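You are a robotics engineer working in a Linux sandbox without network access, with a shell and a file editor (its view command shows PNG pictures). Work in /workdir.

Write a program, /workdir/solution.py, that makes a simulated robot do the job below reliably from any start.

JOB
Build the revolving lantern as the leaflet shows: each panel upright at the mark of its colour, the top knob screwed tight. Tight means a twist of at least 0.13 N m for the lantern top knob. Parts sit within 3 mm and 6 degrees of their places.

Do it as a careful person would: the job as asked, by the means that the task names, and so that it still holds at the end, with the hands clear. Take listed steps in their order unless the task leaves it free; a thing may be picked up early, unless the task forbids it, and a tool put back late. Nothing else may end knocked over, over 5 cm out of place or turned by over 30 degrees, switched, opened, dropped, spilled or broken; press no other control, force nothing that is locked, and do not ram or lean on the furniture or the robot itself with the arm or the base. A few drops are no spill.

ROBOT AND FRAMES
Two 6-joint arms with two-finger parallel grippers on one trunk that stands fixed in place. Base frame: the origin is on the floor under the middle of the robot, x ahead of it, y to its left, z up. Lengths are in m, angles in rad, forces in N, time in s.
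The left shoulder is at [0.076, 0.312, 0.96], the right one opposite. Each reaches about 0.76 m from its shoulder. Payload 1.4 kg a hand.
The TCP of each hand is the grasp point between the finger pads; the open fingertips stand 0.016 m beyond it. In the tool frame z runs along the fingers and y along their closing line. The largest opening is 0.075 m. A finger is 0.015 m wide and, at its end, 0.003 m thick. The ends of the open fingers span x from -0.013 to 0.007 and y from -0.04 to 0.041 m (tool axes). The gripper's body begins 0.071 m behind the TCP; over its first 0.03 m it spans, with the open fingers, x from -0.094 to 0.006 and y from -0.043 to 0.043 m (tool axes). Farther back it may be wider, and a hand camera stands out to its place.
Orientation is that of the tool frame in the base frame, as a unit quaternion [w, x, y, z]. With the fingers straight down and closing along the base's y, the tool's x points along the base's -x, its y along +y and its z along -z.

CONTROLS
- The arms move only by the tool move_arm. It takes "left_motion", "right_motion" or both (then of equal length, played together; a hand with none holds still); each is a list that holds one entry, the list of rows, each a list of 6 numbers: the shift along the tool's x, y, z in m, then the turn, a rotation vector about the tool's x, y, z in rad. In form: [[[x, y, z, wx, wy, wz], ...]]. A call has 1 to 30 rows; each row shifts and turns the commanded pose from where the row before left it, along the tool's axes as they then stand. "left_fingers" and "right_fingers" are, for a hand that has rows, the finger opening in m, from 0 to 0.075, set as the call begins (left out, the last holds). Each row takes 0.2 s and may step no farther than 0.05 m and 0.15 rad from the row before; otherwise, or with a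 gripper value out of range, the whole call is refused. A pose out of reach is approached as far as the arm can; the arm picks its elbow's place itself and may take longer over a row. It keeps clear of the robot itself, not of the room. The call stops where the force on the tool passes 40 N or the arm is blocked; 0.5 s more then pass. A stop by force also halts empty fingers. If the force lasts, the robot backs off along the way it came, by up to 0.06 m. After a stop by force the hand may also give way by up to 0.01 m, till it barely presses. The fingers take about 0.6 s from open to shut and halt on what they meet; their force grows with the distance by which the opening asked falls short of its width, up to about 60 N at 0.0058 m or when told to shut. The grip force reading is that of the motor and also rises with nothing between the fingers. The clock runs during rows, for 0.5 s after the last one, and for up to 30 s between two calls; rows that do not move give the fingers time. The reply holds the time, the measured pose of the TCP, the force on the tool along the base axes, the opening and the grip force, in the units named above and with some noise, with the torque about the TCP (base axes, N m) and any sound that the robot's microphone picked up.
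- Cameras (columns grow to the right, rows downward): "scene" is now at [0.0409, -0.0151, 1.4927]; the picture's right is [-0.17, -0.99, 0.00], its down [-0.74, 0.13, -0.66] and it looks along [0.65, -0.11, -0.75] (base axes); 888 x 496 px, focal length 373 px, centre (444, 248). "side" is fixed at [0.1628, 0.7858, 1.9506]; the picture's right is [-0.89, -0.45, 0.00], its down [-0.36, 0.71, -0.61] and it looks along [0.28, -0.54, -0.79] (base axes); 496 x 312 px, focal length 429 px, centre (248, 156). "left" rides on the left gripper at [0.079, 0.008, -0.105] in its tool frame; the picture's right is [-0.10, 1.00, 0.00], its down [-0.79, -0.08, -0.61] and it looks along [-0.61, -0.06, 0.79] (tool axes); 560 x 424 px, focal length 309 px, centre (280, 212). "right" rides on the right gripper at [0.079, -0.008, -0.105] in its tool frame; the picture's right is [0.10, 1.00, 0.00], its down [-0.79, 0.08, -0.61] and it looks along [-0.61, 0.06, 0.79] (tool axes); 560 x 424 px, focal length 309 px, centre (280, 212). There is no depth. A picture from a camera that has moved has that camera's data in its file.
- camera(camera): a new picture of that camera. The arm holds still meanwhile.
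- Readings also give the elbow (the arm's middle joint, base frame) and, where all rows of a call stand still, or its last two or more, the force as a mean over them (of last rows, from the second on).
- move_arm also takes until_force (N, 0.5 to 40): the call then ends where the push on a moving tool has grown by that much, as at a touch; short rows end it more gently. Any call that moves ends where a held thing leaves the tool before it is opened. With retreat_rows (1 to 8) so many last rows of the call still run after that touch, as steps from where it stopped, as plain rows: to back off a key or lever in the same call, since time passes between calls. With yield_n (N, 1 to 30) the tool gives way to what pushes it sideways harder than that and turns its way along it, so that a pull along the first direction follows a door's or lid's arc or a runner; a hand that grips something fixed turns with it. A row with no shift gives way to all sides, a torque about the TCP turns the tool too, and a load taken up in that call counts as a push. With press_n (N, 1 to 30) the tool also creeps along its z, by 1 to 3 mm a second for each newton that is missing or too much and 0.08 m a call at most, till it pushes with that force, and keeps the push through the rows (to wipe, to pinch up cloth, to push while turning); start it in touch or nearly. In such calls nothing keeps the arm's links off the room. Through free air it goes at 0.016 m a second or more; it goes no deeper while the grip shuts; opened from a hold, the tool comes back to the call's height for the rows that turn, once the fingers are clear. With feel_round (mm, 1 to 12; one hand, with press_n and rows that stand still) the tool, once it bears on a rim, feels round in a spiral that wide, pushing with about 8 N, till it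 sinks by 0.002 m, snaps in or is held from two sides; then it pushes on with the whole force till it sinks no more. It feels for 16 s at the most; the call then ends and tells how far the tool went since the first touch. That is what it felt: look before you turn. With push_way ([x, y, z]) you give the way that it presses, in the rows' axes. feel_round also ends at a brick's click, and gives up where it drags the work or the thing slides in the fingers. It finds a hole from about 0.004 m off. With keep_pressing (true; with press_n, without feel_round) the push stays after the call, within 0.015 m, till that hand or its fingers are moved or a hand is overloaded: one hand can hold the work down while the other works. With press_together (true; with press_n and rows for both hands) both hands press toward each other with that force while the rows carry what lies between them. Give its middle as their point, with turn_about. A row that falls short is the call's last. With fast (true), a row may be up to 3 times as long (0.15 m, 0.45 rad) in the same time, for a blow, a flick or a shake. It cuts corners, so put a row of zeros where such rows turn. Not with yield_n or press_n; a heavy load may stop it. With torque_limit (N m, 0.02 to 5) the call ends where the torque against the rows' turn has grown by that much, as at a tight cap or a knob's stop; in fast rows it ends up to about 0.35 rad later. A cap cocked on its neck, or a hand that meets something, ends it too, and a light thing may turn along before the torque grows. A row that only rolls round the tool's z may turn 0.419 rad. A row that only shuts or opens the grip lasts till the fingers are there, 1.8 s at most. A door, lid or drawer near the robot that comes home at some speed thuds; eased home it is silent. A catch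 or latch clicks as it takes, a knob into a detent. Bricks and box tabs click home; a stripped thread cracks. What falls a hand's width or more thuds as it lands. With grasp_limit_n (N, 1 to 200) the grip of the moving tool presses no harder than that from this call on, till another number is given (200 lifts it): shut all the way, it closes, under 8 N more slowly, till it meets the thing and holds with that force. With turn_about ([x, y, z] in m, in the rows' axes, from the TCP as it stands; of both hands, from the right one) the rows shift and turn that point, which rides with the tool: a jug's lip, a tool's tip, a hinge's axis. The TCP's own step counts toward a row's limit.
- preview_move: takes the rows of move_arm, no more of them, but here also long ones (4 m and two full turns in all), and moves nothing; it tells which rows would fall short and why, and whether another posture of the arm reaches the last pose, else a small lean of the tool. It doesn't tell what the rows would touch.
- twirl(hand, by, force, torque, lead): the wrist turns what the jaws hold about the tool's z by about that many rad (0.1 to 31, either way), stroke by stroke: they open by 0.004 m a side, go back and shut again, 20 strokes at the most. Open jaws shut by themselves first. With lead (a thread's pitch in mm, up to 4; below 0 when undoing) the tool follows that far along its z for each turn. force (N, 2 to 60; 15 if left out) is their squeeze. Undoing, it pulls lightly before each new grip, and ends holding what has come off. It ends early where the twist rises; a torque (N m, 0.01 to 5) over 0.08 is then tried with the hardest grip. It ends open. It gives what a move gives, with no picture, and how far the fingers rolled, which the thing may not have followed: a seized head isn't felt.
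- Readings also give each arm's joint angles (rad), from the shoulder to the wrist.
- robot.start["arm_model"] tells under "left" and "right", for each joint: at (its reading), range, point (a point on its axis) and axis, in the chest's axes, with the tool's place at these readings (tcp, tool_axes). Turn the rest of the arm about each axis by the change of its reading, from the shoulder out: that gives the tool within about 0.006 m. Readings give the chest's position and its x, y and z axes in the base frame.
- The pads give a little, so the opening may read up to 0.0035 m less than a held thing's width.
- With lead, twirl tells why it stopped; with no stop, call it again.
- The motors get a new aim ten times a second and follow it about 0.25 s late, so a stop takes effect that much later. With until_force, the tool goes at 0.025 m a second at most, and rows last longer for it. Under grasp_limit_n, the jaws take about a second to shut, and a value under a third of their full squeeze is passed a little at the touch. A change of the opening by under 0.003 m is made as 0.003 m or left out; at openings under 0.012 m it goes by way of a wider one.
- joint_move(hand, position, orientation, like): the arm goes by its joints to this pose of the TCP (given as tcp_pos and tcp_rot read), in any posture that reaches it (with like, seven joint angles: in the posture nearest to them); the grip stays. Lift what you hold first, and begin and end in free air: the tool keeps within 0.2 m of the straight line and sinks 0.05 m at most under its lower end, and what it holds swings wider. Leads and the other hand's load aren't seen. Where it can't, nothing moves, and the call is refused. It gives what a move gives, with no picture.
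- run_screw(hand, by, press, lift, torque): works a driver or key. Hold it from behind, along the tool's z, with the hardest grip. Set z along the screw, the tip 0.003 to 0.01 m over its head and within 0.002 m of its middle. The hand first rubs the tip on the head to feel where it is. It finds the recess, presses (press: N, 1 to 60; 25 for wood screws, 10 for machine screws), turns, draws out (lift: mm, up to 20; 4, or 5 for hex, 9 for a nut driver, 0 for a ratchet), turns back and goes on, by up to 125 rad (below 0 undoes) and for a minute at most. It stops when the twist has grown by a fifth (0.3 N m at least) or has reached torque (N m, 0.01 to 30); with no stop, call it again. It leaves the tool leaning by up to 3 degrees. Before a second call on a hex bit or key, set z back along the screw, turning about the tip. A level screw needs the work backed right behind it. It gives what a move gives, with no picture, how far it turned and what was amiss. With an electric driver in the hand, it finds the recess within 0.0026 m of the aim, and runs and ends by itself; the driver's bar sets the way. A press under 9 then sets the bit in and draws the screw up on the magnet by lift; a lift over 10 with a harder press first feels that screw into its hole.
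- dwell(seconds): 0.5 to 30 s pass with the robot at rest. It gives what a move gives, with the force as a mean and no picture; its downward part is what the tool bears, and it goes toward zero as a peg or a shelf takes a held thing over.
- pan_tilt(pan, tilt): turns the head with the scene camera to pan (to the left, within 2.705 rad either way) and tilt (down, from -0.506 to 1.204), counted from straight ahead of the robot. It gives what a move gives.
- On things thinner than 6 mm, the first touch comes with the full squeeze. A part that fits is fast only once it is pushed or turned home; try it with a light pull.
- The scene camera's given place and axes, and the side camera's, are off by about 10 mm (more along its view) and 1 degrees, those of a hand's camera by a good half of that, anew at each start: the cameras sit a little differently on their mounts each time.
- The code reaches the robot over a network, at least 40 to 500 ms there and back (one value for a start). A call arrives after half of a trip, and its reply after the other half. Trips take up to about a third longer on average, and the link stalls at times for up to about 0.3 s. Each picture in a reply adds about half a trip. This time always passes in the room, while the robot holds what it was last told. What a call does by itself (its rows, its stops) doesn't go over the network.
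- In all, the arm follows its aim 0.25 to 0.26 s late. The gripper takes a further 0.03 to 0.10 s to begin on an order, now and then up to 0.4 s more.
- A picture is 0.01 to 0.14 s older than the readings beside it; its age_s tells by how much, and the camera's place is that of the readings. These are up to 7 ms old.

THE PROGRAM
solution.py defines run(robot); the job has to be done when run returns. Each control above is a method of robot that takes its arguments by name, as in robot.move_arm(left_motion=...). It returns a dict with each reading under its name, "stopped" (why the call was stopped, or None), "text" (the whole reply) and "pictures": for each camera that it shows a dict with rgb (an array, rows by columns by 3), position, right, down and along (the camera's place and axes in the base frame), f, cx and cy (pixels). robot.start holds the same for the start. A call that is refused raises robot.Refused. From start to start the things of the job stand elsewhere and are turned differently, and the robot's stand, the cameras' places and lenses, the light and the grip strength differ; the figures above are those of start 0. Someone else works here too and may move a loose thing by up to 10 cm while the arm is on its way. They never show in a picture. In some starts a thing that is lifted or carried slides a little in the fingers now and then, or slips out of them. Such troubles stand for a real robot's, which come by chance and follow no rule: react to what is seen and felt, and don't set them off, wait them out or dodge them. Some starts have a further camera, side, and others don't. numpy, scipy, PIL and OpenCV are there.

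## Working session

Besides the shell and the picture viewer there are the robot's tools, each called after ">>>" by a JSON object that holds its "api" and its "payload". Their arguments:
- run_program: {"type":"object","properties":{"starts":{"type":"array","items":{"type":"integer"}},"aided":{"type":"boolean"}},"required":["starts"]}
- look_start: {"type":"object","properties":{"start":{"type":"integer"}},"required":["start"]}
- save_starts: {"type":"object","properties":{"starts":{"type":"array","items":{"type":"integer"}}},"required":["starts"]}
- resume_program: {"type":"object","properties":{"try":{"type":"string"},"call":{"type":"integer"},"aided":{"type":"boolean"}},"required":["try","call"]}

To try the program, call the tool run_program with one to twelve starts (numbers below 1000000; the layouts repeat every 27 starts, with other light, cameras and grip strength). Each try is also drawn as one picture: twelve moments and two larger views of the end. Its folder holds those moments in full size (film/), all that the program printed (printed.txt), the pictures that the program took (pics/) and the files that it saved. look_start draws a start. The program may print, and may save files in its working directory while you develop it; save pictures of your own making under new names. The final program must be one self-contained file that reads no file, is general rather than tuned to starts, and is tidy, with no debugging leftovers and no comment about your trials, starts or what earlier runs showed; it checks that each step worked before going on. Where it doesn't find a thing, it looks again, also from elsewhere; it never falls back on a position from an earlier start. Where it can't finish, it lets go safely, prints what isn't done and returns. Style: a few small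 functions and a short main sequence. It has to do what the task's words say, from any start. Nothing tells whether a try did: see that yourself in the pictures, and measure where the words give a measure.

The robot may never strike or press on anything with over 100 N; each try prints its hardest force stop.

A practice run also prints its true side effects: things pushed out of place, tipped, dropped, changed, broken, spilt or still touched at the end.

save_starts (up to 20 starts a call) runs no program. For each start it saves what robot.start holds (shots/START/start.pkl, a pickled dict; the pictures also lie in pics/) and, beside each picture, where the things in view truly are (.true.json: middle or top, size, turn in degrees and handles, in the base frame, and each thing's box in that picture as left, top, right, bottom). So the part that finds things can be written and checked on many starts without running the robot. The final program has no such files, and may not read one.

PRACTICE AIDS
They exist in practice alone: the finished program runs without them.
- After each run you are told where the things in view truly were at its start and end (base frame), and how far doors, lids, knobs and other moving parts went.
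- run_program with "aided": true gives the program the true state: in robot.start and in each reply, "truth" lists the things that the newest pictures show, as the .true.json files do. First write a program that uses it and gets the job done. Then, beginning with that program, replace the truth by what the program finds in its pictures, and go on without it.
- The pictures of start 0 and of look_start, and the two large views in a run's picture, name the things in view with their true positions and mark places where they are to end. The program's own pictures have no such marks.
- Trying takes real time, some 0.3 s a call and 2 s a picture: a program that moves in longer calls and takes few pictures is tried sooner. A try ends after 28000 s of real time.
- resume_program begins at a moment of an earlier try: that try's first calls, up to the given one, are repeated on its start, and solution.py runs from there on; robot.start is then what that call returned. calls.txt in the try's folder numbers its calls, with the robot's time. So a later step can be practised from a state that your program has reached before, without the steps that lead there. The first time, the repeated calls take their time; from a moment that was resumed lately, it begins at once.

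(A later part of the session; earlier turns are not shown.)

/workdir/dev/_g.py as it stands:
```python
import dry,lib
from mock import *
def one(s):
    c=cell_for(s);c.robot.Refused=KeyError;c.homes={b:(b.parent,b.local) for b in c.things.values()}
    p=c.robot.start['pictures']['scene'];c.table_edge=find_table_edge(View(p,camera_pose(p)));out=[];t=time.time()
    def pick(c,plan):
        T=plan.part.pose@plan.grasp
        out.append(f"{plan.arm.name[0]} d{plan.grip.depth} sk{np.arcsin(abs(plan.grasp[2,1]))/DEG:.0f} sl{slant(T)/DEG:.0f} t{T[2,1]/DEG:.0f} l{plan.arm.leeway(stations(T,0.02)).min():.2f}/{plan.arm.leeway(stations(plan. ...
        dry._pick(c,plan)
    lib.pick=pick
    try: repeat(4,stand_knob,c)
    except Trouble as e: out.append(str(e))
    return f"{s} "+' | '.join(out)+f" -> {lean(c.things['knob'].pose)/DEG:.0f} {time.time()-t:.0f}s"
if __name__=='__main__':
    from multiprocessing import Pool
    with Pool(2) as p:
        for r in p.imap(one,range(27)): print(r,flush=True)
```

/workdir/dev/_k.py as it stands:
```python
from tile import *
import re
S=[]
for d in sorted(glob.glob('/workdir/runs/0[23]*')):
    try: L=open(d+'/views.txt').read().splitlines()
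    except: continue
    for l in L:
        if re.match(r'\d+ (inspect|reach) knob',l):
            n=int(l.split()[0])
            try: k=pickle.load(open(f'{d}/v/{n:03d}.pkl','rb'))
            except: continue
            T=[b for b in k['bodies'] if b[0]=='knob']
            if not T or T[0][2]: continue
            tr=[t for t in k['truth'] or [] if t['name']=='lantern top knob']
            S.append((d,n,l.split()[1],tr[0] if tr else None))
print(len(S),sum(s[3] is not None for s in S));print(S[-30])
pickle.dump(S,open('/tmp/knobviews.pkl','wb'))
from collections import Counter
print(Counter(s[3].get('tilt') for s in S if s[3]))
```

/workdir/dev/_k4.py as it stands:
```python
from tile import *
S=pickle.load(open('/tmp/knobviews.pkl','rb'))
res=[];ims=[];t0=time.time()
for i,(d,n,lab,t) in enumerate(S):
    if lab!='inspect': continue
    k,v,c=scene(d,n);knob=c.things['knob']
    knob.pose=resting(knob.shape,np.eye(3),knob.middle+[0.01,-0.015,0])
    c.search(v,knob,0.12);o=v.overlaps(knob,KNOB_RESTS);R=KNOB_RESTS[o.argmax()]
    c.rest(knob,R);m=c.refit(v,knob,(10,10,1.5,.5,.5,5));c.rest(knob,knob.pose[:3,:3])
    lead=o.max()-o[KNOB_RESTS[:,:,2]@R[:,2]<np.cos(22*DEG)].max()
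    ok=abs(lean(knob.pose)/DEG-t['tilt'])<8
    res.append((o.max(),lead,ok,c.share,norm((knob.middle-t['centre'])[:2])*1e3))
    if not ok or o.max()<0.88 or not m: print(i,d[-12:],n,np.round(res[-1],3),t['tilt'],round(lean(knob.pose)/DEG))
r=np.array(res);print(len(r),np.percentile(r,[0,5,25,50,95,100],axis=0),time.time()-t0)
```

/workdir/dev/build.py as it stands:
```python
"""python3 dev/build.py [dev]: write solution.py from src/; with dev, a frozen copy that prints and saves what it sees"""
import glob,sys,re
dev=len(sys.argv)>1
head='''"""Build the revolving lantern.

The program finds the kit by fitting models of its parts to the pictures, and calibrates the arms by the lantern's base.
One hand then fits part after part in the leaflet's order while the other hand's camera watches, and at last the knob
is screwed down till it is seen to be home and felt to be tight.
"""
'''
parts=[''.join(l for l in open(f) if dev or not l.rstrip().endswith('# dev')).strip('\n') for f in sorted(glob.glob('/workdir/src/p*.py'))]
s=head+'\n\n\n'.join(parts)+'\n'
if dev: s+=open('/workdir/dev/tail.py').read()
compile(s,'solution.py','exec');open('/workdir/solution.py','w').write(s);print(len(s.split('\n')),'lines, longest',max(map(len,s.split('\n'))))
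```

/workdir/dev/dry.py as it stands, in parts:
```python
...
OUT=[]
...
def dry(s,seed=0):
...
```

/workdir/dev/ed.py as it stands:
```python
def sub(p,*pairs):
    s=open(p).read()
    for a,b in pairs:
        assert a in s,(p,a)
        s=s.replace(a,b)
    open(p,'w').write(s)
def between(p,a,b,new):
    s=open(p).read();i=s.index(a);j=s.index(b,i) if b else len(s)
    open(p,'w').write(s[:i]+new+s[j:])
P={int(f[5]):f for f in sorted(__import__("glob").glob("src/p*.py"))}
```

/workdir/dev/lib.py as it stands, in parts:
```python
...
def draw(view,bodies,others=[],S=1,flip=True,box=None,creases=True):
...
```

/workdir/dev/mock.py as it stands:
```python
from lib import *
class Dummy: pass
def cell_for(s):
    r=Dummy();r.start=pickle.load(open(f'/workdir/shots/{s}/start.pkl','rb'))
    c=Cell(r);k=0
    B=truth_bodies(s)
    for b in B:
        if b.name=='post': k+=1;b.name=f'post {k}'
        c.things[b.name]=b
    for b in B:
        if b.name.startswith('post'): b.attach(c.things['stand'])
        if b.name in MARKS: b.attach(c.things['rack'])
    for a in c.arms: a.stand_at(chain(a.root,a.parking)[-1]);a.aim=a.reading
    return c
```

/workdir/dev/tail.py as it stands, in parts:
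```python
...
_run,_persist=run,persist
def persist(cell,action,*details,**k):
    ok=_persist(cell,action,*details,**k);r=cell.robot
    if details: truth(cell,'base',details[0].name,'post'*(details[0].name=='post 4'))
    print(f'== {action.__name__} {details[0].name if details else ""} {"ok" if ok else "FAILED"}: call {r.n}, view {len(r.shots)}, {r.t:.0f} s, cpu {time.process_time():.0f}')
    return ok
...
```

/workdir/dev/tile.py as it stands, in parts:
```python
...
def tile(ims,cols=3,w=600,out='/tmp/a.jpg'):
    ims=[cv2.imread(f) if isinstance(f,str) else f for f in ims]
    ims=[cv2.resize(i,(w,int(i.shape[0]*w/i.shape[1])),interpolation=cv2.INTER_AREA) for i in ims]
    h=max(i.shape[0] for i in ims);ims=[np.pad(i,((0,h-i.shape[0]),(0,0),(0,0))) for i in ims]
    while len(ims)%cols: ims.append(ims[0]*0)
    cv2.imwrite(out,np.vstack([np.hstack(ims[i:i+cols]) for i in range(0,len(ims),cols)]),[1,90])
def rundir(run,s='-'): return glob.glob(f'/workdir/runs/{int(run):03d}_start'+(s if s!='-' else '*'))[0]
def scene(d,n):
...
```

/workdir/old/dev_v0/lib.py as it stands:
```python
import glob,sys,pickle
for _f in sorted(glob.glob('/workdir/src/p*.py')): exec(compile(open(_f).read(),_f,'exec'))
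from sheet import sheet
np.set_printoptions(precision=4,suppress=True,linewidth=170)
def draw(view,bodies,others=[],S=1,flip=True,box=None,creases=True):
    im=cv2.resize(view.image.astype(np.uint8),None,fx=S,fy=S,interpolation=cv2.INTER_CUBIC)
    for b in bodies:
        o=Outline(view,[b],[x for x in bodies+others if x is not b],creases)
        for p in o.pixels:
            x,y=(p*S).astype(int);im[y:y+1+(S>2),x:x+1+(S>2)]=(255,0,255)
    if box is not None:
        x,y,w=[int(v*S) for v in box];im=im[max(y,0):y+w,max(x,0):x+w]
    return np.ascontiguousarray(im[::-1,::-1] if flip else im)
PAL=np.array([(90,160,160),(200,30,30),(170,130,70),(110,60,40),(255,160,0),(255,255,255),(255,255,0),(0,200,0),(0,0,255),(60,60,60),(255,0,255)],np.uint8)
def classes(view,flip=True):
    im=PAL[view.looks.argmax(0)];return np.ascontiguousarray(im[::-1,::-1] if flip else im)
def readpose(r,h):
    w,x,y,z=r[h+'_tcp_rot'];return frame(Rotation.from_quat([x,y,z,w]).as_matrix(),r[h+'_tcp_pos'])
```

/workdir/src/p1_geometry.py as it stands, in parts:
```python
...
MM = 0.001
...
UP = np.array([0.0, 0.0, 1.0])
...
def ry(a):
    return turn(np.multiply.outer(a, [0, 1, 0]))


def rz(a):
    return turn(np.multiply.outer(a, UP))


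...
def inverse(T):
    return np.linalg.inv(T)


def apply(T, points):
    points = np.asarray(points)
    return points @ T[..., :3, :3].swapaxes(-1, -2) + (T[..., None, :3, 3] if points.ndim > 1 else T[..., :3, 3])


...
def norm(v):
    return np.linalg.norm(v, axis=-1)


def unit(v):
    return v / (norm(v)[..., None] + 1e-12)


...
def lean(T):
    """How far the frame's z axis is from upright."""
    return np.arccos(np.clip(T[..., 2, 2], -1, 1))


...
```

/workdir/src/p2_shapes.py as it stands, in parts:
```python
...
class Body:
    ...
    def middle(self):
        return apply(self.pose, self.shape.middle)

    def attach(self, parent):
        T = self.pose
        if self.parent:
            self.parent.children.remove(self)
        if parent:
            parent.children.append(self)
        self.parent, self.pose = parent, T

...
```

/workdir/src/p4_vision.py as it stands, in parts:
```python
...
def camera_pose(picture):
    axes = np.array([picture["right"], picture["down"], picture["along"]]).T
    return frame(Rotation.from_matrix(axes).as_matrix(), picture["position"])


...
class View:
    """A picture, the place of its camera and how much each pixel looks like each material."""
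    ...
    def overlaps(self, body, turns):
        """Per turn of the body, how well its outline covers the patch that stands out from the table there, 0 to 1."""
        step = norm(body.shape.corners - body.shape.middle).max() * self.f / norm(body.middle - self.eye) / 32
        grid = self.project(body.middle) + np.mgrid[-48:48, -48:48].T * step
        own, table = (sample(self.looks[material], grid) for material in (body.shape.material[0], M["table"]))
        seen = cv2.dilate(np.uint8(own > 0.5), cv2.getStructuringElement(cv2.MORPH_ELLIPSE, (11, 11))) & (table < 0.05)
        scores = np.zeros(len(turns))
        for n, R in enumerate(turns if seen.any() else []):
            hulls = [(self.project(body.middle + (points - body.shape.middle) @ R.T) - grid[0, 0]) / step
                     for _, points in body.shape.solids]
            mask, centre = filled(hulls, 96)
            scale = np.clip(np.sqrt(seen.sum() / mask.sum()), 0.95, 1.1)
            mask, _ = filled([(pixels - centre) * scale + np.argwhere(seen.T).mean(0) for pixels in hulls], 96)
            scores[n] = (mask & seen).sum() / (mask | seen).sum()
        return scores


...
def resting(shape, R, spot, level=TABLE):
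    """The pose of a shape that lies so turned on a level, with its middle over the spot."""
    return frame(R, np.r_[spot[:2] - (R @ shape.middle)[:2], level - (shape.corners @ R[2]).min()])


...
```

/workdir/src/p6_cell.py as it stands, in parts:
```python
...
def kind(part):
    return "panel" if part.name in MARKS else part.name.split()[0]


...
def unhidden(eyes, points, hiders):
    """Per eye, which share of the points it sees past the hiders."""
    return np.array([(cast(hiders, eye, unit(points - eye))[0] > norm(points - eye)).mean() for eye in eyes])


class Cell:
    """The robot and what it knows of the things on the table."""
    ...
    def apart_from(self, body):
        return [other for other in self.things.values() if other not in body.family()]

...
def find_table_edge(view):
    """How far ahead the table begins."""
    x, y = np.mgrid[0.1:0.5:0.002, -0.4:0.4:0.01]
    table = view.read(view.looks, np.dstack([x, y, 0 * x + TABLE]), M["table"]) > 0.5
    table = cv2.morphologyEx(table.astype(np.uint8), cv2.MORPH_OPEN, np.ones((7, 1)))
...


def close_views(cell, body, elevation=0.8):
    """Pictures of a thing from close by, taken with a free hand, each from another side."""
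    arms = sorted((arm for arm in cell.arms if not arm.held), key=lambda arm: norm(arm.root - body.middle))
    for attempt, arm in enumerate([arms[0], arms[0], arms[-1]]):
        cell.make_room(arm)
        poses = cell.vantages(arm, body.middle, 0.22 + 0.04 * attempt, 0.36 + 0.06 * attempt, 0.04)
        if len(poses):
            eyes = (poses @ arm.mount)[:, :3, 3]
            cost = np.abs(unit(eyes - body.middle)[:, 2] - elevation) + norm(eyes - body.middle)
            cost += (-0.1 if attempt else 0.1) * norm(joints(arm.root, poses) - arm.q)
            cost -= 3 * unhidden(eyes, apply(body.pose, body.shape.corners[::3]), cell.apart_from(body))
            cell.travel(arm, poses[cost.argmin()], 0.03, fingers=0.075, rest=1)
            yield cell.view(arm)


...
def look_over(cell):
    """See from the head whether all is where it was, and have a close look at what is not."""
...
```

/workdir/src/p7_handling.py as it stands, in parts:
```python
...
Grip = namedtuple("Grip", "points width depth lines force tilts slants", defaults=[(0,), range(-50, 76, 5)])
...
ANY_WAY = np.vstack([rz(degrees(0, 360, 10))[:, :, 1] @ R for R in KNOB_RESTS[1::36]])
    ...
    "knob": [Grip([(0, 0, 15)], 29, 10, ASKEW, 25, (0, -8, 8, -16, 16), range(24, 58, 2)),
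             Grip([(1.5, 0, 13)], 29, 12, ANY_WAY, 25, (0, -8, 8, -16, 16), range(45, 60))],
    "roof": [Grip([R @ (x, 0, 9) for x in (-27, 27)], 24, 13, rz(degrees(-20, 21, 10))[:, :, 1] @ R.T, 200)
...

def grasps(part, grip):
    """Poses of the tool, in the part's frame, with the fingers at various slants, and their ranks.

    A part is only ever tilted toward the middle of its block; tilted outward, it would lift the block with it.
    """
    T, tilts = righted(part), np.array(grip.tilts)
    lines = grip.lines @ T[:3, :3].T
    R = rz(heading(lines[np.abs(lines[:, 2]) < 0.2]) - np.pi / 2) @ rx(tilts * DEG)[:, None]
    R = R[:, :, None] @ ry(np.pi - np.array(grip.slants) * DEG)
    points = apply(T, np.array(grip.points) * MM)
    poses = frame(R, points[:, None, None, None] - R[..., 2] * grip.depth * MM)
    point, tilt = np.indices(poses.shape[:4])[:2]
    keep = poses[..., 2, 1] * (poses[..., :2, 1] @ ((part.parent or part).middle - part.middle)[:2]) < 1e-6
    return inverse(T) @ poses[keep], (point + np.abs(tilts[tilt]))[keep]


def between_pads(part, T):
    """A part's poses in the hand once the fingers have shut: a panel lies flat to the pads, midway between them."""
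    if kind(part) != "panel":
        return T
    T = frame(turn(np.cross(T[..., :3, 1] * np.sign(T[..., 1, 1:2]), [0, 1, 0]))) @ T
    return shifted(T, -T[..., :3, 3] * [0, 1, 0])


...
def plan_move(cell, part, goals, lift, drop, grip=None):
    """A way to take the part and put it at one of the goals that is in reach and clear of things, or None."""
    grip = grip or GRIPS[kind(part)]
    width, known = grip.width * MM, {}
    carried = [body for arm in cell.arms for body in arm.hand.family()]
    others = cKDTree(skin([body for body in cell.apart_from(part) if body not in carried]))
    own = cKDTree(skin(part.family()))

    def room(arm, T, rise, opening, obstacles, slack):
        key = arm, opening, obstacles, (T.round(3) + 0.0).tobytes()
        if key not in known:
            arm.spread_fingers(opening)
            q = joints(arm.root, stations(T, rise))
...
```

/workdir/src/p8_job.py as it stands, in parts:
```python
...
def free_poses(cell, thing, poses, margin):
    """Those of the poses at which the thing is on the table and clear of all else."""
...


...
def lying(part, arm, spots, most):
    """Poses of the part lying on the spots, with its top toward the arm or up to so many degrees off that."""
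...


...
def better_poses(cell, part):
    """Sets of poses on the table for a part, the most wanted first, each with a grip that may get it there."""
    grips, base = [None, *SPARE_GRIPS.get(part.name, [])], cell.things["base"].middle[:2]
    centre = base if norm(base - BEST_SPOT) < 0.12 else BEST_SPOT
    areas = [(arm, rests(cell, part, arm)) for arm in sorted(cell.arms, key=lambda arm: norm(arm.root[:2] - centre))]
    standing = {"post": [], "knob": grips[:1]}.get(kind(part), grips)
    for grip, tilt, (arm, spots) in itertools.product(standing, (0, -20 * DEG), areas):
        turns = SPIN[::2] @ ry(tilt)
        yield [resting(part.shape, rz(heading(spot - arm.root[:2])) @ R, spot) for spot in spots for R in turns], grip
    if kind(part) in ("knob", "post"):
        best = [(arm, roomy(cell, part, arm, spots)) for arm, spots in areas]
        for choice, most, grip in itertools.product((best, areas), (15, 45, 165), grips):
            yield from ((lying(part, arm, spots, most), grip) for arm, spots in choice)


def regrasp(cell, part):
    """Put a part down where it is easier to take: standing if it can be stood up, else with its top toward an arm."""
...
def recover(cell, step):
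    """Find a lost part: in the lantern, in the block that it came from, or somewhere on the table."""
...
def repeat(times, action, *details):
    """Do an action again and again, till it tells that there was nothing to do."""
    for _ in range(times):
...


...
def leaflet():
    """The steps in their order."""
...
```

```bash
cd /workdir; cat > /tmp/e2.py <<'E'
import sys;sys.path.insert(0,'dev')
from ed import *
sub(P[7],('''    return inverse(T) @ poses[keep], (point''','''    if part.name == "knob":
        keep &= holds_point(inverse(poses) @ T)
    return inverse(T) @ poses[keep], (point'''),
('''def grasps(part, grip):''','''def holds_point(T):
    """Whether the knob, at these poses in the hand, is either taken across or has its point well within a pad."""
    x, _, z = np.moveaxis(apply(T, 0.033 * UP), -1, 0)
    return (np.abs(T[..., 1, 2]) < 0.82) | (np.abs(x) < 4.5 * MM) & (z < 13.2 * MM)


def grasps(part, grip):'''),
('''Grip([(1.5, 0, 13)], 29, 12, ANY_WAY''','''Grip([(0, 0, 17), (-1, 0, 17), (2, 0, 13)], 29, 11, ANY_WAY'''))
E
python3 /tmp/e2.py; cd dev; sed -i 's/range(27)): print/eval(sys.argv[1])): print/; s/out.append(f"{plan.arm.name\[0\]} d{plan.grip.depth}/out.append(f"{plan.arm.name[0]} tip{(apply(inverse(plan.grasp),0.033*UP)*1e3)[::2].round(0)} d{plan.grip.depth}/' _g.py; OMP_NUM_THREADS=1 python3 _g.py '[16,5,11,21,18,10,2,6,9,13]' 2>&1 | cut -c1-200
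```

```text
16 r tip[4. 9.] d11 sk80 sl54 t0 l0.17/0.18 | r tip[19. -3.] d10 sk0 sl35 t0 l0.54/0.52 -> 0 2s
5  -> 90 15s
11 r tip[-2. 12.] d10 sk80 sl50 t-0 l0.14/0.07 | r tip[19. -3.] d10 sk0 sl35 t0 l0.33/0.60 -> 0 7s
21 r tip[-2. 12.] d10 sk80 sl44 t0 l0.12/0.19 | r tip[19. -3.] d10 sk0 sl35 t-0 l0.44/0.49 -> 0 2s
18 l tip[-6. 23.] d11 sk49 sl47 t8 l0.07/0.19 | l tip[16. -6.] d10 sk0 sl45 t-0 l0.50/0.69 -> 0 8s
10 r tip[-23.  14.] d10 sk0 sl10 t0 l0.50/0.75 | r tip[-22.   2.] d10 sk0 sl20 t0 l0.20/0.69 -> 0 8s
2 r tip[-3. 11.] d10 sk80 sl24 t0 l0.21/0.46 | r tip[18. -5.] d10 sk0 sl40 t0 l0.50/0.54 -> 0 2s
6 r tip[-2. 12.] d10 sk80 sl44 t0 l0.38/1.03 | l tip[19. -3.] d10 sk0 sl35 t0 l0.19/0.36 -> 0 8s
9 r tip[3. 8.] d10 sk80 sl32 t0 l0.53/0.78 | r tip[23. 12.] d10 sk0 sl5 t-0 l0.20/0.68 | l tip[2. 8.] d10 sk80 sl42 t0 l0.55/0.53 | l tip[19. -3.] d10 sk0 sl35 t-0 l0.19/0.60 -> 0 23s
13 r tip[-0. 10.] d10 sk90 sl28 t0 l0.13/0.30 | r tip[19. -3.] d10 sk0 sl35 t-0 l0.34/0.49 -> 0 3s
```

```bash
cd /workdir; cat > /tmp/e2.py <<'E'
import sys;sys.path.insert(0,'dev')
from ed import *
between(P[7],'def holds_point','def grasps','''def point_off_pad(T):
    """How far (mm) the knob's point is from the middle of a pad's end, at those poses in the hand where it bears on it."""
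    return np.where(np.abs(T[..., 1, 2]) > 0.82, norm(apply(T, 0.033 * UP)[..., ::2] / MM - (0.5, 9)), 0)


''')
between(P[7],'''    if part.name == "knob":
        keep &=''','''def between_pads''','''    off = point_off_pad(inverse(poses) @ T) * (part.name == "knob")
    keep &= off < 4.3
    return inverse(T) @ poses[keep], (point + np.abs(tilts[tilt]) + off)[keep]


''')
sub(P[7],('''Grip([(0, 0, 17), (-1, 0, 17), (2, 0, 13)], 29, 11, ANY_WAY''','''Grip([(-2, 0, 15), (0, 0, 15), (3, 0, 12)], 29, 13, ANY_WAY'''))
E
python3 /tmp/e2.py; cd dev; OMP_NUM_THREADS=1 python3 _g.py '[16,5,11,21,18,10,2,6,9,13]' 2>&1 | cut -c1-200
```

```text
16 r tip[0. 9.] d13 sk80 sl53 t0 l0.11/0.19 | r tip[19. -3.] d10 sk0 sl35 t0 l0.54/0.52 -> 0 2s
5 l tip[11. -0.] d13 sk20 sl54 t8 l0.11/0.15 | l tip[19. -3.] d10 sk0 sl35 t0 l0.42/0.44 -> 0 4s
11 r tip[-2. 12.] d10 sk80 sl50 t-0 l0.14/0.07 | r tip[19. -3.] d10 sk0 sl35 t0 l0.33/0.60 -> 0 7s
21 r tip[-2. 12.] d10 sk80 sl44 t0 l0.12/0.19 | r tip[19. -3.] d10 sk0 sl35 t-0 l0.44/0.49 -> 0 2s
18 l tip[-5. 26.] d13 sk49 sl48 t8 l0.20/0.17 | l tip[16. -6.] d10 sk0 sl45 t-0 l0.50/0.69 -> 0 10s
10 r tip[10.  4.] d13 sk49 sl46 t8 l0.03/0.06 | r tip[19. -3.] d10 sk0 sl35 t0 l0.22/0.24 -> 0 4s
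2 r tip[-0. 10.] d10 sk90 sl26 t0 l0.21/0.61 | r tip[19. -3.] d10 sk0 sl35 t-0 l0.36/0.49 -> 0 5s
/workdir/dev/_g.py:8: RuntimeWarning: invalid value encountered in arcsin
  out.append(f"{plan.arm.name[0]} tip{(apply(inverse(plan.grasp),0.033*UP)*1e3)[::2].round(0)} d{plan.grip.depth} sk{np.arcsin(abs(plan.grasp[2,1]))/DEG:.0f} sl{slant(T)/DEG:.0f} t{T[2,1]/DEG:.0f} l{p
6 r tip[-2. 12.] d10 sk80 sl44 t0 l0.38/1.03 | l tip[19. -3.] d10 sk0 sl35 t0 l0.19/0.36 -> 0 7s
9 r tip[ 0. 10.] d10 sknan sl32 t0 l0.50/0.57 | r tip[23. 12.] d10 sk0 sl5 t0 l0.20/0.68 | l tip[ 0. 10.] d10 sknan sl40 t0 l0.46/0.47 | l tip[19. -3.] d10 sk0 sl35 t-0 l0.43/0.60 -> 0 21s
13 r tip[-0. 10.] d10 sk90 sl28 t0 l0.13/0.30 | r tip[19. -3.] d10 sk0 sl35 t-0 l0.34/0.49 -> 0 2s
```

```bash
cd /workdir; cat > /tmp/e2.py <<'E'
import sys;sys.path.insert(0,'dev')
from ed import *
sub(P[8],('''        for choice, most, grip in itertools.product((best, areas), (15, 45, 165), grips):
            yield from ((lying(part, arm, spots, most), grip) for arm, spots in choice)
''','''        for some in grips[:2], grips[2:]:
            for choice, most, grip in itertools.product((best, areas), (15, 45, 165), some):
                yield from ((lying(part, arm, spots, most), grip) for arm, spots in choice)
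'''))
sub('dev/tail.py',('''    _run(r)''','''    if os.path.exists('/workdir/dev/ONLY_KNOB'):
        cell=Cell(r);persist(cell,raise_arms);persist(cell,survey)
        def knob_up(cell):
            look_over(cell)
            for p in list(cell.lost): recover(cell,list(leaflet())[-1]);cell.lost.clear()
            if cell.things['knob'].parent: regrasp(cell,cell.things['knob'])
            repeat(4,stand_knob,cell);return bool(lean(cell.things['knob'].pose)<0.5)
        persist(cell,knob_up);return
    _run(r)'''))
E
python3 /tmp/e2.py; touch dev/ONLY_KNOB; cd dev; OMP_NUM_THREADS=1 python3 _g.py '[16,5,18,10]' 2>&1 | cut -c1-240; cd ..; python3 dev/build.py dev
```

```text
16 r tip[0. 9.] d13 sk80 sl53 t0 l0.11/0.19 | r tip[19. -3.] d10 sk0 sl35 t0 l0.54/0.52 -> 0 3s
5 l tip[11. -0.] d13 sk20 sl54 t8 l0.11/0.15 | l tip[19. -3.] d10 sk0 sl35 t0 l0.42/0.44 -> 0 5s
18 r tip[-15.  19.] d10 sk15 sl32 t-0 l0.48/0.54 | r tip[-22.   2.] d10 sk0 sl20 t-0 l0.33/0.34 -> 0 3s
10 r tip[-23.  14.] d10 sk0 sl10 t0 l0.50/0.75 | r tip[-22.   2.] d10 sk0 sl20 t0 l0.20/0.69 -> 0 3s
2161 lines, longest 413
```

>>> {"api": "run_program", "payload": {"starts": [97,129,38,86], "aided": true}}

```text
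start 97: the program ran to its end; ended at 244 s after 90 calls; force stops 0; side effects: none; picture: runs/036_start97/film.png
truly, at the start (base frame, m): lantern base middle [0.529, 0.052, 0.83], turned -74.0 degrees; battery tea light middle [0.572, 0.196, 0.755], turned -124.0 degrees; paper fish drum middle [0.709, 0.135, 0.774], turned 46.0 degrees; grooved post middle [0.452, 0.368, 0.824], turned -82.0 degrees; grooved post middle [0.459, 0.32, 0.824], turned -82.0 degrees; grooved post middle [0.466, 0.273, 0.824], turned -82.0 degrees; grooved post middle [0.473, 0.225, 0.824], turned -82.0 degrees; carp panel middle [0.581, -0.209, 0.805], turned -74.0 degrees; moon panel middle [0.437, -0.251, 0.805], turned -74.0 degrees; lotus panel middle [0.53, -0.224, 0.805], turned -74.0 degrees; boat panel middle [0.485, -0.237, 0.805], turned -74.0 degrees; lantern roof middle [0.698, 0.498, 0.752], turned 63.0 degrees; lantern top knob middle [0.738, -0.189, 0.753], turned 117.0 degrees; post block middle [0.462, 0.296, 0.752], turned -82.0 degrees; slotted block middle [0.508, -0.23, 0.753], turned -74.0 degrees
truly, at the end (base frame, m): lantern base middle [0.529, 0.052, 0.83], turned -74.0 degrees; battery tea light middle [0.572, 0.196, 0.755], turned -124.0 degrees; paper fish drum middle [0.709, 0.135, 0.774], turned 46.0 degrees; grooved post middle [0.452, 0.368, 0.824], turned -82.0 degrees; grooved post middle [0.459, 0.32, 0.824], turned -82.0 degrees; grooved post middle [0.466, 0.273, 0.824], turned -82.0 degrees; grooved post middle [0.473, 0.225, 0.824], turned -82.0 degrees; carp panel middle [0.581, -0.209, 0.805], turned -74.0 degrees; moon panel middle [0.437, -0.251, 0.805], turned -74.0 degrees; lotus panel middle [0.53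, -0.224, 0.805], turned -74.0 degrees; boat panel middle [0.485, -0.237, 0.805], turned -74.0 degrees; lantern roof middle [0.698, 0.498, 0.752], turned 63.0 degrees; lantern top knob middle [0.419, -0.469, 0.756], turned -103.0 degrees; slotted block middle [0.508, -0.23, 0.753], turned -74.0 degrees; post block middle [0.462, 0.296, 0.752], turned -82.0 degrees

start 129: the program ran to its end; ended at 274 s after 98 calls; force stops 0; side effects: none; picture: runs/036_start129/film.png
truly, at the start (base frame, m): lantern base middle [0.498, -0.046, 0.83], turned -5.0 degrees; battery tea light middle [0.68, -0.083, 0.755], turned -58.0 degrees; paper fish drum middle [0.657, -0.186, 0.774], turned -169.0 degrees; grooved post middle [0.486, 0.298, 0.824], turned -100.0 degrees; grooved post middle [0.478, 0.251, 0.824], turned -100.0 degrees; grooved post middle [0.469, 0.204, 0.824], turned -100.0 degrees; grooved post middle [0.461, 0.156, 0.824], turned -100.0 degrees; carp panel middle [0.572, -0.345, 0.805], turned -97.0 degrees; moon panel middle [0.423, -0.325, 0.805], turned -97.0 degrees; lotus panel middle [0.518, -0.338, 0.805], turned -97.0 degrees; boat panel middle [0.473, -0.332, 0.805], turned -97.0 degrees; lantern roof middle [0.668, 0.27, 0.752], turned 26.0 degrees; lantern top knob middle [0.706, -0.284, 0.753], turned -134.0 degrees; post block middle [0.473, 0.227, 0.752], turned -100.0 degrees; slotted block middle [0.495, -0.335, 0.753], turned -97.0 degrees
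truly, at the end (base frame, m): lantern base middle [0.498, -0.046, 0.83], turned -5.0 degrees; battery tea light middle [0.68, -0.083, 0.755], turned -58.0 degrees; paper fish drum middle [0.657, -0.186, 0.774], turned -169.0 degrees; grooved post middle [0.486, 0.298, 0.824], turned -100.0 degrees; grooved post middle [0.478, 0.251, 0.824], turned -100.0 degrees; grooved post middle [0.469, 0.204, 0.824], turned -100.0 degrees; grooved post middle [0.461, 0.156, 0.824], turned -100.0 degrees; carp panel middle [0.572, -0.345, 0.805], turned -97.0 degrees; moon panel middle [0.423, -0.325, 0.805], turned -97.0 degrees; lotus panel middle [0.518, -0.338, 0.805], turned -97.0 degrees; boat panel middle [0.473, -0.332, 0.805], turned -97.0 degrees; lantern roof middle [0.668, 0.27, 0.752], turned 26.0 degrees; lantern top knob middle [0.417, -0.499, 0.756], turned -125.0 degrees; slotted block middle [0.495, -0.335, 0.753], turned -97.0 degrees
Trying again: the pictures of the base contradict each other.

start 38: the program ran to its end; ended at 260 s after 90 calls; force stops 0; side effects: none; picture: runs/036_start38/film.png
truly, at the start (base frame, m): lantern base middle [0.549, 0.019, 0.83], turned 135.0 degrees; battery tea light middle [0.371, 0.294, 0.755], turned -93.0 degrees; paper fish drum middle [0.509, -0.171, 0.774], turned -122.0 degrees; grooved post middle [0.452, 0.329, 0.824], turned -80.0 degrees; grooved post middle [0.46, 0.282, 0.824], turned -80.0 degrees; grooved post middle [0.469, 0.234, 0.824], turned -80.0 degrees; grooved post middle [0.478, 0.187, 0.824], turned -80.0 degrees; carp panel middle [0.552, -0.437, 0.805], turned -122.0 degrees; moon panel middle [0.425, -0.357, 0.805], turned -122.0 degrees; lotus panel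 middle [0.507, -0.409, 0.805], turned -122.0 degrees; boat panel middle [0.468, -0.384, 0.805], turned -122.0 degrees; lantern roof middle [0.707, 0.273, 0.752], turned -115.0 degrees; lantern top knob middle [0.716, -0.115, 0.753], turned -63.0 degrees; slotted block middle [0.487, -0.396, 0.753], turned -122.0 degrees; post block middle [0.465, 0.258, 0.752], turned -80.0 degrees
truly, at the end (base frame, m): lantern base middle [0.549, 0.019, 0.83], turned 135.0 degrees; battery tea light middle [0.371, 0.294, 0.755], turned -93.0 degrees; paper fish drum middle [0.509, -0.171, 0.774], turned -122.0 degrees; grooved post middle [0.452, 0.329, 0.824], turned -80.0 degrees; grooved post middle [0.46, 0.282, 0.824], turned -80.0 degrees; grooved post middle [0.469, 0.234, 0.824], turned -80.0 degrees; grooved post middle [0.478, 0.187, 0.824], turned -80.0 degrees; carp panel middle [0.552, -0.437, 0.805], turned -122.0 degrees; moon panel middle [0.425, -0.357, 0.805], turned -122.0 degrees; lotus panel middle [0.507, -0.409, 0.805], turned -122.0 degrees; boat panel middle [0.468, -0.384, 0.805], turned -122.0 degrees; lantern roof middle [0.707, 0.273, 0.752], turned -115.0 degrees; lantern top knob middle [0.42, -0.213, 0.756], turned 124.0 degrees; slotted block middle [0.487, -0.396, 0.753], turned -122.0 degrees; post block middle [0.465, 0.258, 0.752], turned -80.0 degrees

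start 86: the program ran to its end; ended at 292 s after 103 calls; force stops 0; side effects: none; picture: runs/036_start86/film.png
truly, at the start (base frame, m): lantern base middle [0.492, 0.013, 0.83], turned 27.0 degrees; battery tea light middle [0.401, -0.15, 0.755], turned 1.0 degrees; paper fish drum middle [0.682, -0.108, 0.774], turned -167.0 degrees; grooved post middle [0.429, 0.352, 0.824], turned -74.0 degrees; grooved post middle [0.442, 0.305, 0.824], turned -74.0 degrees; grooved post middle [0.455, 0.259, 0.824], turned -74.0 degrees; grooved post middle [0.468, 0.213, 0.824], turned -74.0 degrees; carp panel middle [0.583, -0.384, 0.805], turned -109.0 degrees; moon panel middle [0.442, -0.334, 0.805], turned -109.0 degrees; lotus panel middle [0.532, -0.366, 0.805], turned -109.0 degrees; boat panel middle [0.489, -0.35, 0.805], turned -109.0 degrees; lantern roof middle [0.777, 0.324, 0.752], turned -86.0 degrees; lantern top knob middle [0.706, 0.007, 0.753], turned -58.0 degrees; post block middle [0.448, 0.282, 0.752], turned -74.0 degrees; slotted block middle [0.511, -0.358, 0.753], turned -109.0 degrees
truly, at the end (base frame, m): lantern base middle [0.492, 0.013, 0.83], turned 27.0 degrees; battery tea light middle [0.401, -0.15, 0.755], turned 1.0 degrees; paper fish drum middle [0.682, -0.108, 0.774], turned -167.0 degrees; grooved post middle [0.429, 0.352, 0.824], turned -74.0 degrees; grooved post middle [0.442, 0.305, 0.824], turned -74.0 degrees; grooved post middle [0.455, 0.259, 0.824], turned -74.0 degrees; grooved post middle [0.468, 0.213, 0.824], turned -74.0 degrees; carp panel middle [0.583, -0.384, 0.805], turned -109.0 degrees; moon panel middle [0.442, -0.334, 0.805], turned -109.0 degrees; lotus panel middle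 [0.532, -0.366, 0.805], turned -109.0 degrees; boat panel middle [0.489, -0.35, 0.805], turned -109.0 degrees; lantern roof middle [0.777, 0.324, 0.752], turned -86.0 degrees; lantern top knob middle [0.509, -0.209, 0.756], turned 84.0 degrees; slotted block middle [0.511, -0.358, 0.753], turned -109.0 degrees; post block middle [0.448, 0.282, 0.752], turned -74.0 degrees
```

```bash
cd /workdir; for s in 97 129 38 86; do echo == $s; grep "knob\|grip\|Trying\|^\[\|worst" runs/036_start$s/log.txt | grep -v "^ \[" | cut -c1-170 | awk '!/worst/{print} /worst/{printf "%s ", $2}'; done; cat runs/036_start129/views.txt | head -14
```

```text
== 97
0.7 0.8 2.2 3.9 6.6 6.6 6.5 6.5 6.5 6.5  inspect knob none 0.67
 inspect knob 0.93 lead 0.005 lean 88 0.93 [ 0.74  -0.192  0.753] [([0.738, -0.189, 0.753], 89)]
 inspect knob 0.96 lead 0.071 lean 88 0.86 [ 0.744 -0.19   0.753] [([0.738, -0.189, 0.753], 89)]
regrasp knob right 54 54 lean 90 [ 0.46 -0.51] True
 reach knob right tilt 54 change [ 2.7  0.4 -4.5  1.6 -0.   1.3] 0.79
  grip 0.0324
 inspect knob 0.94 lead 0.119 lean 88 0.86 [ 0.453 -0.502  0.753] [([0.457, -0.497, 0.753], 85)]
regrasp knob right 35 33 lean 20 [ 0.42 -0.47] False
 reach knob right tilt 35 change [-1.   2.  -0.2  0.2  0.1  0.3] 0.45
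  grip 0.0241
 inspect knob 0.96 lead 0.049 lean 0 0.73 [ 0.419 -0.469  0.757] [([0.419, -0.469, 0.756], 0)]
== knob_up  ok: call 90, view 25, 244 s, cpu 45
== 129
0.7 1.6 2.1 3.8 9.8 Trying again: the pictures of the base contradict each other.
0.6 1.1 2.4 3.5 3.4 3.5 3.6 3.6 3.6 3.6  inspect knob none 0.53
 inspect knob 0.94 lead 0.042 lean 88 0.74 [ 0.707 -0.288  0.753] [([0.706, -0.284, 0.753], 89)]
regrasp knob right 54 52 lean 90 [ 0.4 -0.5] True
 reach knob right tilt 54 change [ 0.1 -0.1  2.7  0.7  0.1  0.5] 0.8
  grip 0.0248
 inspect knob 0.95 lead 0.003 lean 88 0.81 [ 0.404 -0.512  0.753] [([0.421, -0.501, 0.753], 85)]
 inspect knob 0.93 lead 0.074 lean 88 0.88 [ 0.419 -0.504  0.753] [([0.421, -0.501, 0.753], 85)]
regrasp knob right 15 53 lean 20 [ 0.42 -0.5 ] False
 reach knob right tilt 15 change [ 2.7  0.6  0.5  0.2 -0.2 -0.7] 0.8
  grip 0.0242
 inspect knob 0.96 lead 0.073 lean 0 0.83 [ 0.41  -0.507  0.757] [([0.417, -0.499, 0.756], 0)]
== knob_up  ok: call 98, view 31, 273 s, cpu 66
== 38
1.4 1.4 2.5 2.6 4.6 4.5 4.6 4.5 4.5 4.5  inspect knob 0.95 lead 0.035 lean 88 0.83 [ 0.716 -0.116  0.753] [([0.716, -0.115, 0.753], 89)]
 inspect knob 0.93 lead 0.056 lean 88 0.78 [ 0.717 -0.116  0.753] [([0.716, -0.115, 0.753], 89)]
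regrasp knob right 48 48 lean 90 [ 0.4  -0.51] True
 reach knob right tilt 48 change [-0.3 -1.3  0.5 -0.3 -0.  -0.9] 0.85
  grip 0.0325
 inspect knob 0.94 lead 0.101 lean 88 0.87 [ 0.393 -0.497  0.753] [([0.4, -0.493, 0.753], 85)]
regrasp knob right 35 33 lean 20 [ 0.42 -0.21] False
 reach knob right tilt 35 change [-4.   2.4  2.9  2.5 -0.   3.5] 0.34
  grip 0.0242
 inspect knob 0.95 lead 0.052 lean 0 0.68 [ 0.419 -0.211  0.757] [([0.42, -0.213, 0.756], 0)]
== knob_up  ok: call 90, view 24, 260 s, cpu 70
== 86
1.0 1.0 1.4 1.7 3.2 3.1 3.2 3.2 3.2 3.2  inspect knob 0.95 lead 0.115 lean 88 0.87 [0.71  0.007 0.753] [([0.706, 0.007, 0.753], 89)]
regrasp knob right 55 56 lean 90 [ 0.43 -0.51] True
 reach knob right tilt 55 change [ 1.  -0.6 -1.7 -0.1 -0.  -0.5] 0.78
  grip 0.0325
 inspect knob 0.92 lead 0.044 lean 114 0.65 [ 0.422 -0.497  0.751] [([0.422, -0.498, 0.751], 114)]
regrasp knob right 20 4 lean 90 [ 0.44 -0.22] False
 reach knob right tilt 20 change [-1.6 -3.   1.8  0.2 -0.   0.5] 0.87
  grip 0.0241
 inspect knob 0.95 lead 0.0 lean 88 0.57 [ 0.423 -0.221  0.753] [([0.422, -0.219, 0.753], 85)]
 inspect knob 0.95 lead 0.16 lean 88 0.84 [ 0.424 -0.221  0.753] [([0.422, -0.219, 0.753], 85)]
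regrasp knob right 35 33 lean 20 [ 0.51 -0.21] False
 reach knob right tilt 35 change [ 1.9  0.3 -2.  -1.7  0.1 -2.5] 0.38
  grip 0.0238
 inspect knob 0.95 lead 0.045 lean 0 0.72 [ 0.51  -0.213  0.757] [([0.509, -0.209, 0.756], 0)]
== knob_up  ok: call 103, view 27, 292 s, cpu 67
0 survey call 4
1 calibrate call 6
2 calibrate call 8
3 calibrate call 11
4 calibrate call 13
5 calibrate call 15
6 survey call 17
7 calibrate call 19
8 calibrate call 22
9 calibrate call 24
10 calibrate call 26
11 calibrate call 28
12 calibrate call 31
13 calibrate call 33
```

```bash
cd /workdir/dev; cat > _a.py <<'E'
from tile import *
ims=[]
for s in '97','129':
    d=rundir(36,s)
    for n in [int(l.split()[0]) for l in open(d+'/views.txt') if 'inspect knob' in l][:2]:
        k,v,c=scene(d,n);ims.append(draw(v,list(c.things.values()),[],S=1)[...,::-1].copy())
tile(ims,2,560)
E
python3 _a.py
```

```text
(no output)
```

View /tmp/a.jpg

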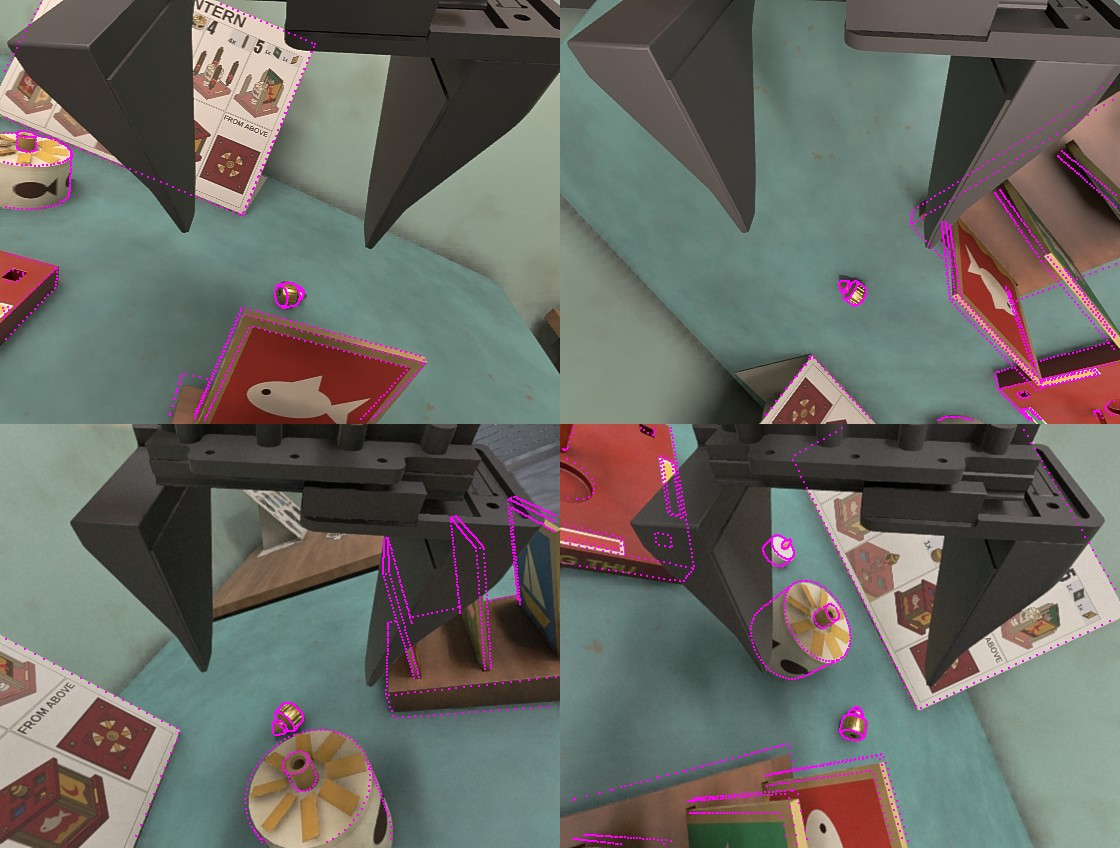

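```bash
cd /workdir; grep -n -A6 "def padded\|def thinned" src/p2_shapes.py; cat > /tmp/e2.py <<'E'
import sys;sys.path.insert(0,'dev')
from ed import *
sub(P[4],('''        scores = np.zeros(len(turns))
''','''        patches = cv2.connectedComponents(seen)[1]
        seen, scores = seen & (patches == patches[48, 48]), np.zeros(len(turns))
'''))
sub(P[6],('''            cost -= 3 * unhidden(eyes, apply(body.pose, body.shape.corners[::3]), cell.apart_from(body))
''','''            around = body.shape.corners[::3] + 0.01 * unit(body.shape.corners[::3] - body.shape.middle)
            cost -= 3 * unhidden(eyes, apply(body.pose, around), cell.apart_from(body))
'''))
E
python3 /tmp/e2.py; cd dev; sed -i "s#runs/0\[23\]\*#runs/03[4-9]*#" _k.py; python3 _k.py | tail -1; python3 _k4.py
```

```text
140:def thinned(points, spacing):
141-    return points[np.unique(np.round(points / spacing), axis=0, return_index=True)[1]]
142-
143-
144:def padded(points, by):
145-    """Points that lie about so far round these."""
146-    ways = unit(np.array(list(itertools.product((-1, 0, 1), repeat=3))))
147-    return thinned(np.vstack(thinned(points, 0.012) + by * ways[:, None]), 0.01)
148-
149-
Counter({85: 34, 89: 28, 114: 26, 0: 16})
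12 /034_start63 45 [  0.      0.      0.      0.088 239.828] 114 0
13 /034_start63 46 [  0.      0.      0.      0.    239.828] 114 0
14 /034_start63 47 [  0.      0.      0.      0.    239.828] 114 0
47 035_start102 25 [0.96  0.004 0.    0.819 3.747] 114 0
59 [[  0.       0.       0.       0.       0.4459]
 [  0.8054   0.0003   0.       0.4098   0.8507]
 [  0.9305   0.0197   1.       0.7193   2.4309]
 [  0.9411   0.0439   1.       0.8288   3.6161]
 [  0.957    0.0909   1.       0.9294  33.4724]
 [  0.9661   0.1175   1.       0.9572 239.8279]] 37.547807931900024
```

```bash
cd /workdir; rm dev/ONLY_KNOB; cat dev/spy.py; cd dev; cat > _p.py <<'E'
import dry,lib
from mock import *
def one(a):
    s,seed=a;rng=np.random.default_rng(seed)
    c=cell_for(s);c.robot.Refused=KeyError;c.homes={b:(b.parent,b.local) for b in c.things.values()}
    p=c.robot.start['pictures']['scene'];c.table_edge=find_table_edge(View(p,camera_pose(p)));t=time.time()
    steps=list(leaflet())
    for st in steps[:3]: persist(c,try_step,st)
    dry.OUT.clear();post=c.things['post 2'];post.attach(None)
    poses=[resting(post.shape,rz(rng.uniform(0,6.28))@ry(-np.pi/2),np.array([rng.uniform(.35,.6),rng.uniform(-.1,.3)])) for _ in range(200)]
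    post.pose=next(free_poses(c,post,poses,0.01));at=post.middle.round(2)
    ok=persist(c,try_step,steps[3])
    return f"{s} {at} {ok} {'; '.join(dry.OUT)} {time.time()-t:.0f}s"
if __name__=='__main__':
    from multiprocessing import Pool
    with Pool(2) as p:
        for r in p.imap(one,[(s,s) for s in (1,4,8,12,14,20)]): print(r,flush=True)
E
OMP_NUM_THREADS=1 timeout 400 python3 _p.py 2>&1 | cut -c1-300
```

```text
"""records pictures, model state and calls of a run for later study"""
import pickle,time,numpy as np
class Spy:
    def __init__(s,robot): s.r=robot;s.start=robot.start;s.Refused=robot.Refused;s.n=0;s.truth=None;s.t=0
    def __getattr__(s,name):
        f=getattr(s.r,name)
        def g(**k):
            r=f(**k);s.n+=1;s.last=r
            if name=='move_arm': s.move=r
            if r.get('truth'): s.truth=r['truth']
            s.t=r.get('time_s',s.t)
            return r
        return g
1 [ 0.59 -0.04  0.75] False ?the post 2 is out of reach.; ?the post 2 is out of reach.; ?the post 2 is out of reach.; ?the post 2 is out of reach.; ?the post 2 is out of reach.; ?the post 2 is out of reach.; ?the post 2 is out of reach.; ?the post 2 is out of reach. 75s
4 [0.48 0.29 0.75] False ?the post 2 is out of reach.; ?the post 2 is out of reach.; ?the post 2 is out of reach.; ?the post 2 is out of reach.; ?the post 2 is out of reach.; ?the post 2 is out of reach.; ?the post 2 is out of reach.; ?the post 2 is out of reach. 100s
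8 [0.6  0.03 0.75] False ?the post 2 is out of reach.; ?the post 2 is out of reach.; ?the post 2 is out of reach.; ?the post 2 is out of reach.; ?the post 2 is out of reach.; ?the post 2 is out of reach.; ?the post 2 is out of reach.; ?the post 2 is out of reach. 68s
12 [ 0.59 -0.02  0.75] False ?the post 2 is out of reach.; ?the post 2 is out of reach.; ?the post 2 is out of reach.; ?the post 2 is out of reach.; ?the post 2 is out of reach.; ?the post 2 is out of reach.; ?the post 2 is out of reach.; ?the post 2 is out of reach. 87s
14 [0.44 0.18 0.75] False ?the post 2 is out of reach.; ?the post 2 is out of reach.; ?the post 2 is out of reach.; ?the post 2 is out of reach.; ?the post 2 is out of reach.; ?the post 2 is out of reach.; ?the post 2 is out of reach.; ?the post 2 is out of reach. 114s
20 [ 0.47 -0.05  0.75] False ?the post 2 is out of reach.; ?the post 2 is out of reach.; ?the post 2 is out of reach.; ?the post 2 is out of reach.; ?the post 2 is out of reach.; ?the post 2 is out of reach.; ?the post 2 is out of reach.; ?the post 2 is out of reach. 121s
```

```bash
cd /workdir; cat > /tmp/e2.py <<'E'
import sys;sys.path.insert(0,'dev')
from ed import *
sub(P[7],('''    width, known = grip.width * MM, {}
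''','''    if kind(part) == "post" and not part.parent:
        grip = grip._replace(depth=14)
    width, known = grip.width * MM, {}
'''))
E
python3 /tmp/e2.py; cd dev; sed -i 's/ok=persist(c,try_step,steps\[3\])/ok=persist(c,try_step,steps[3],tries=4)/' _p.py; OMP_NUM_THREADS=1 timeout 500 python3 _p.py 2>&1 | cut -c1-300
```

```text
1 [ 0.59 -0.04  0.75] True re-post 2; shift[1 2 8] 47s
4 [0.48 0.29 0.75] True  33s
8 [0.6  0.03 0.75] True re-post 2; shift[-1 -2  0] 41s
12 [ 0.59 -0.02  0.75] True  24s
14 [0.44 0.18 0.75] True re-post 2; shift[-2  4  0] 50s
20 [ 0.47 -0.05  0.75] True  27s
```

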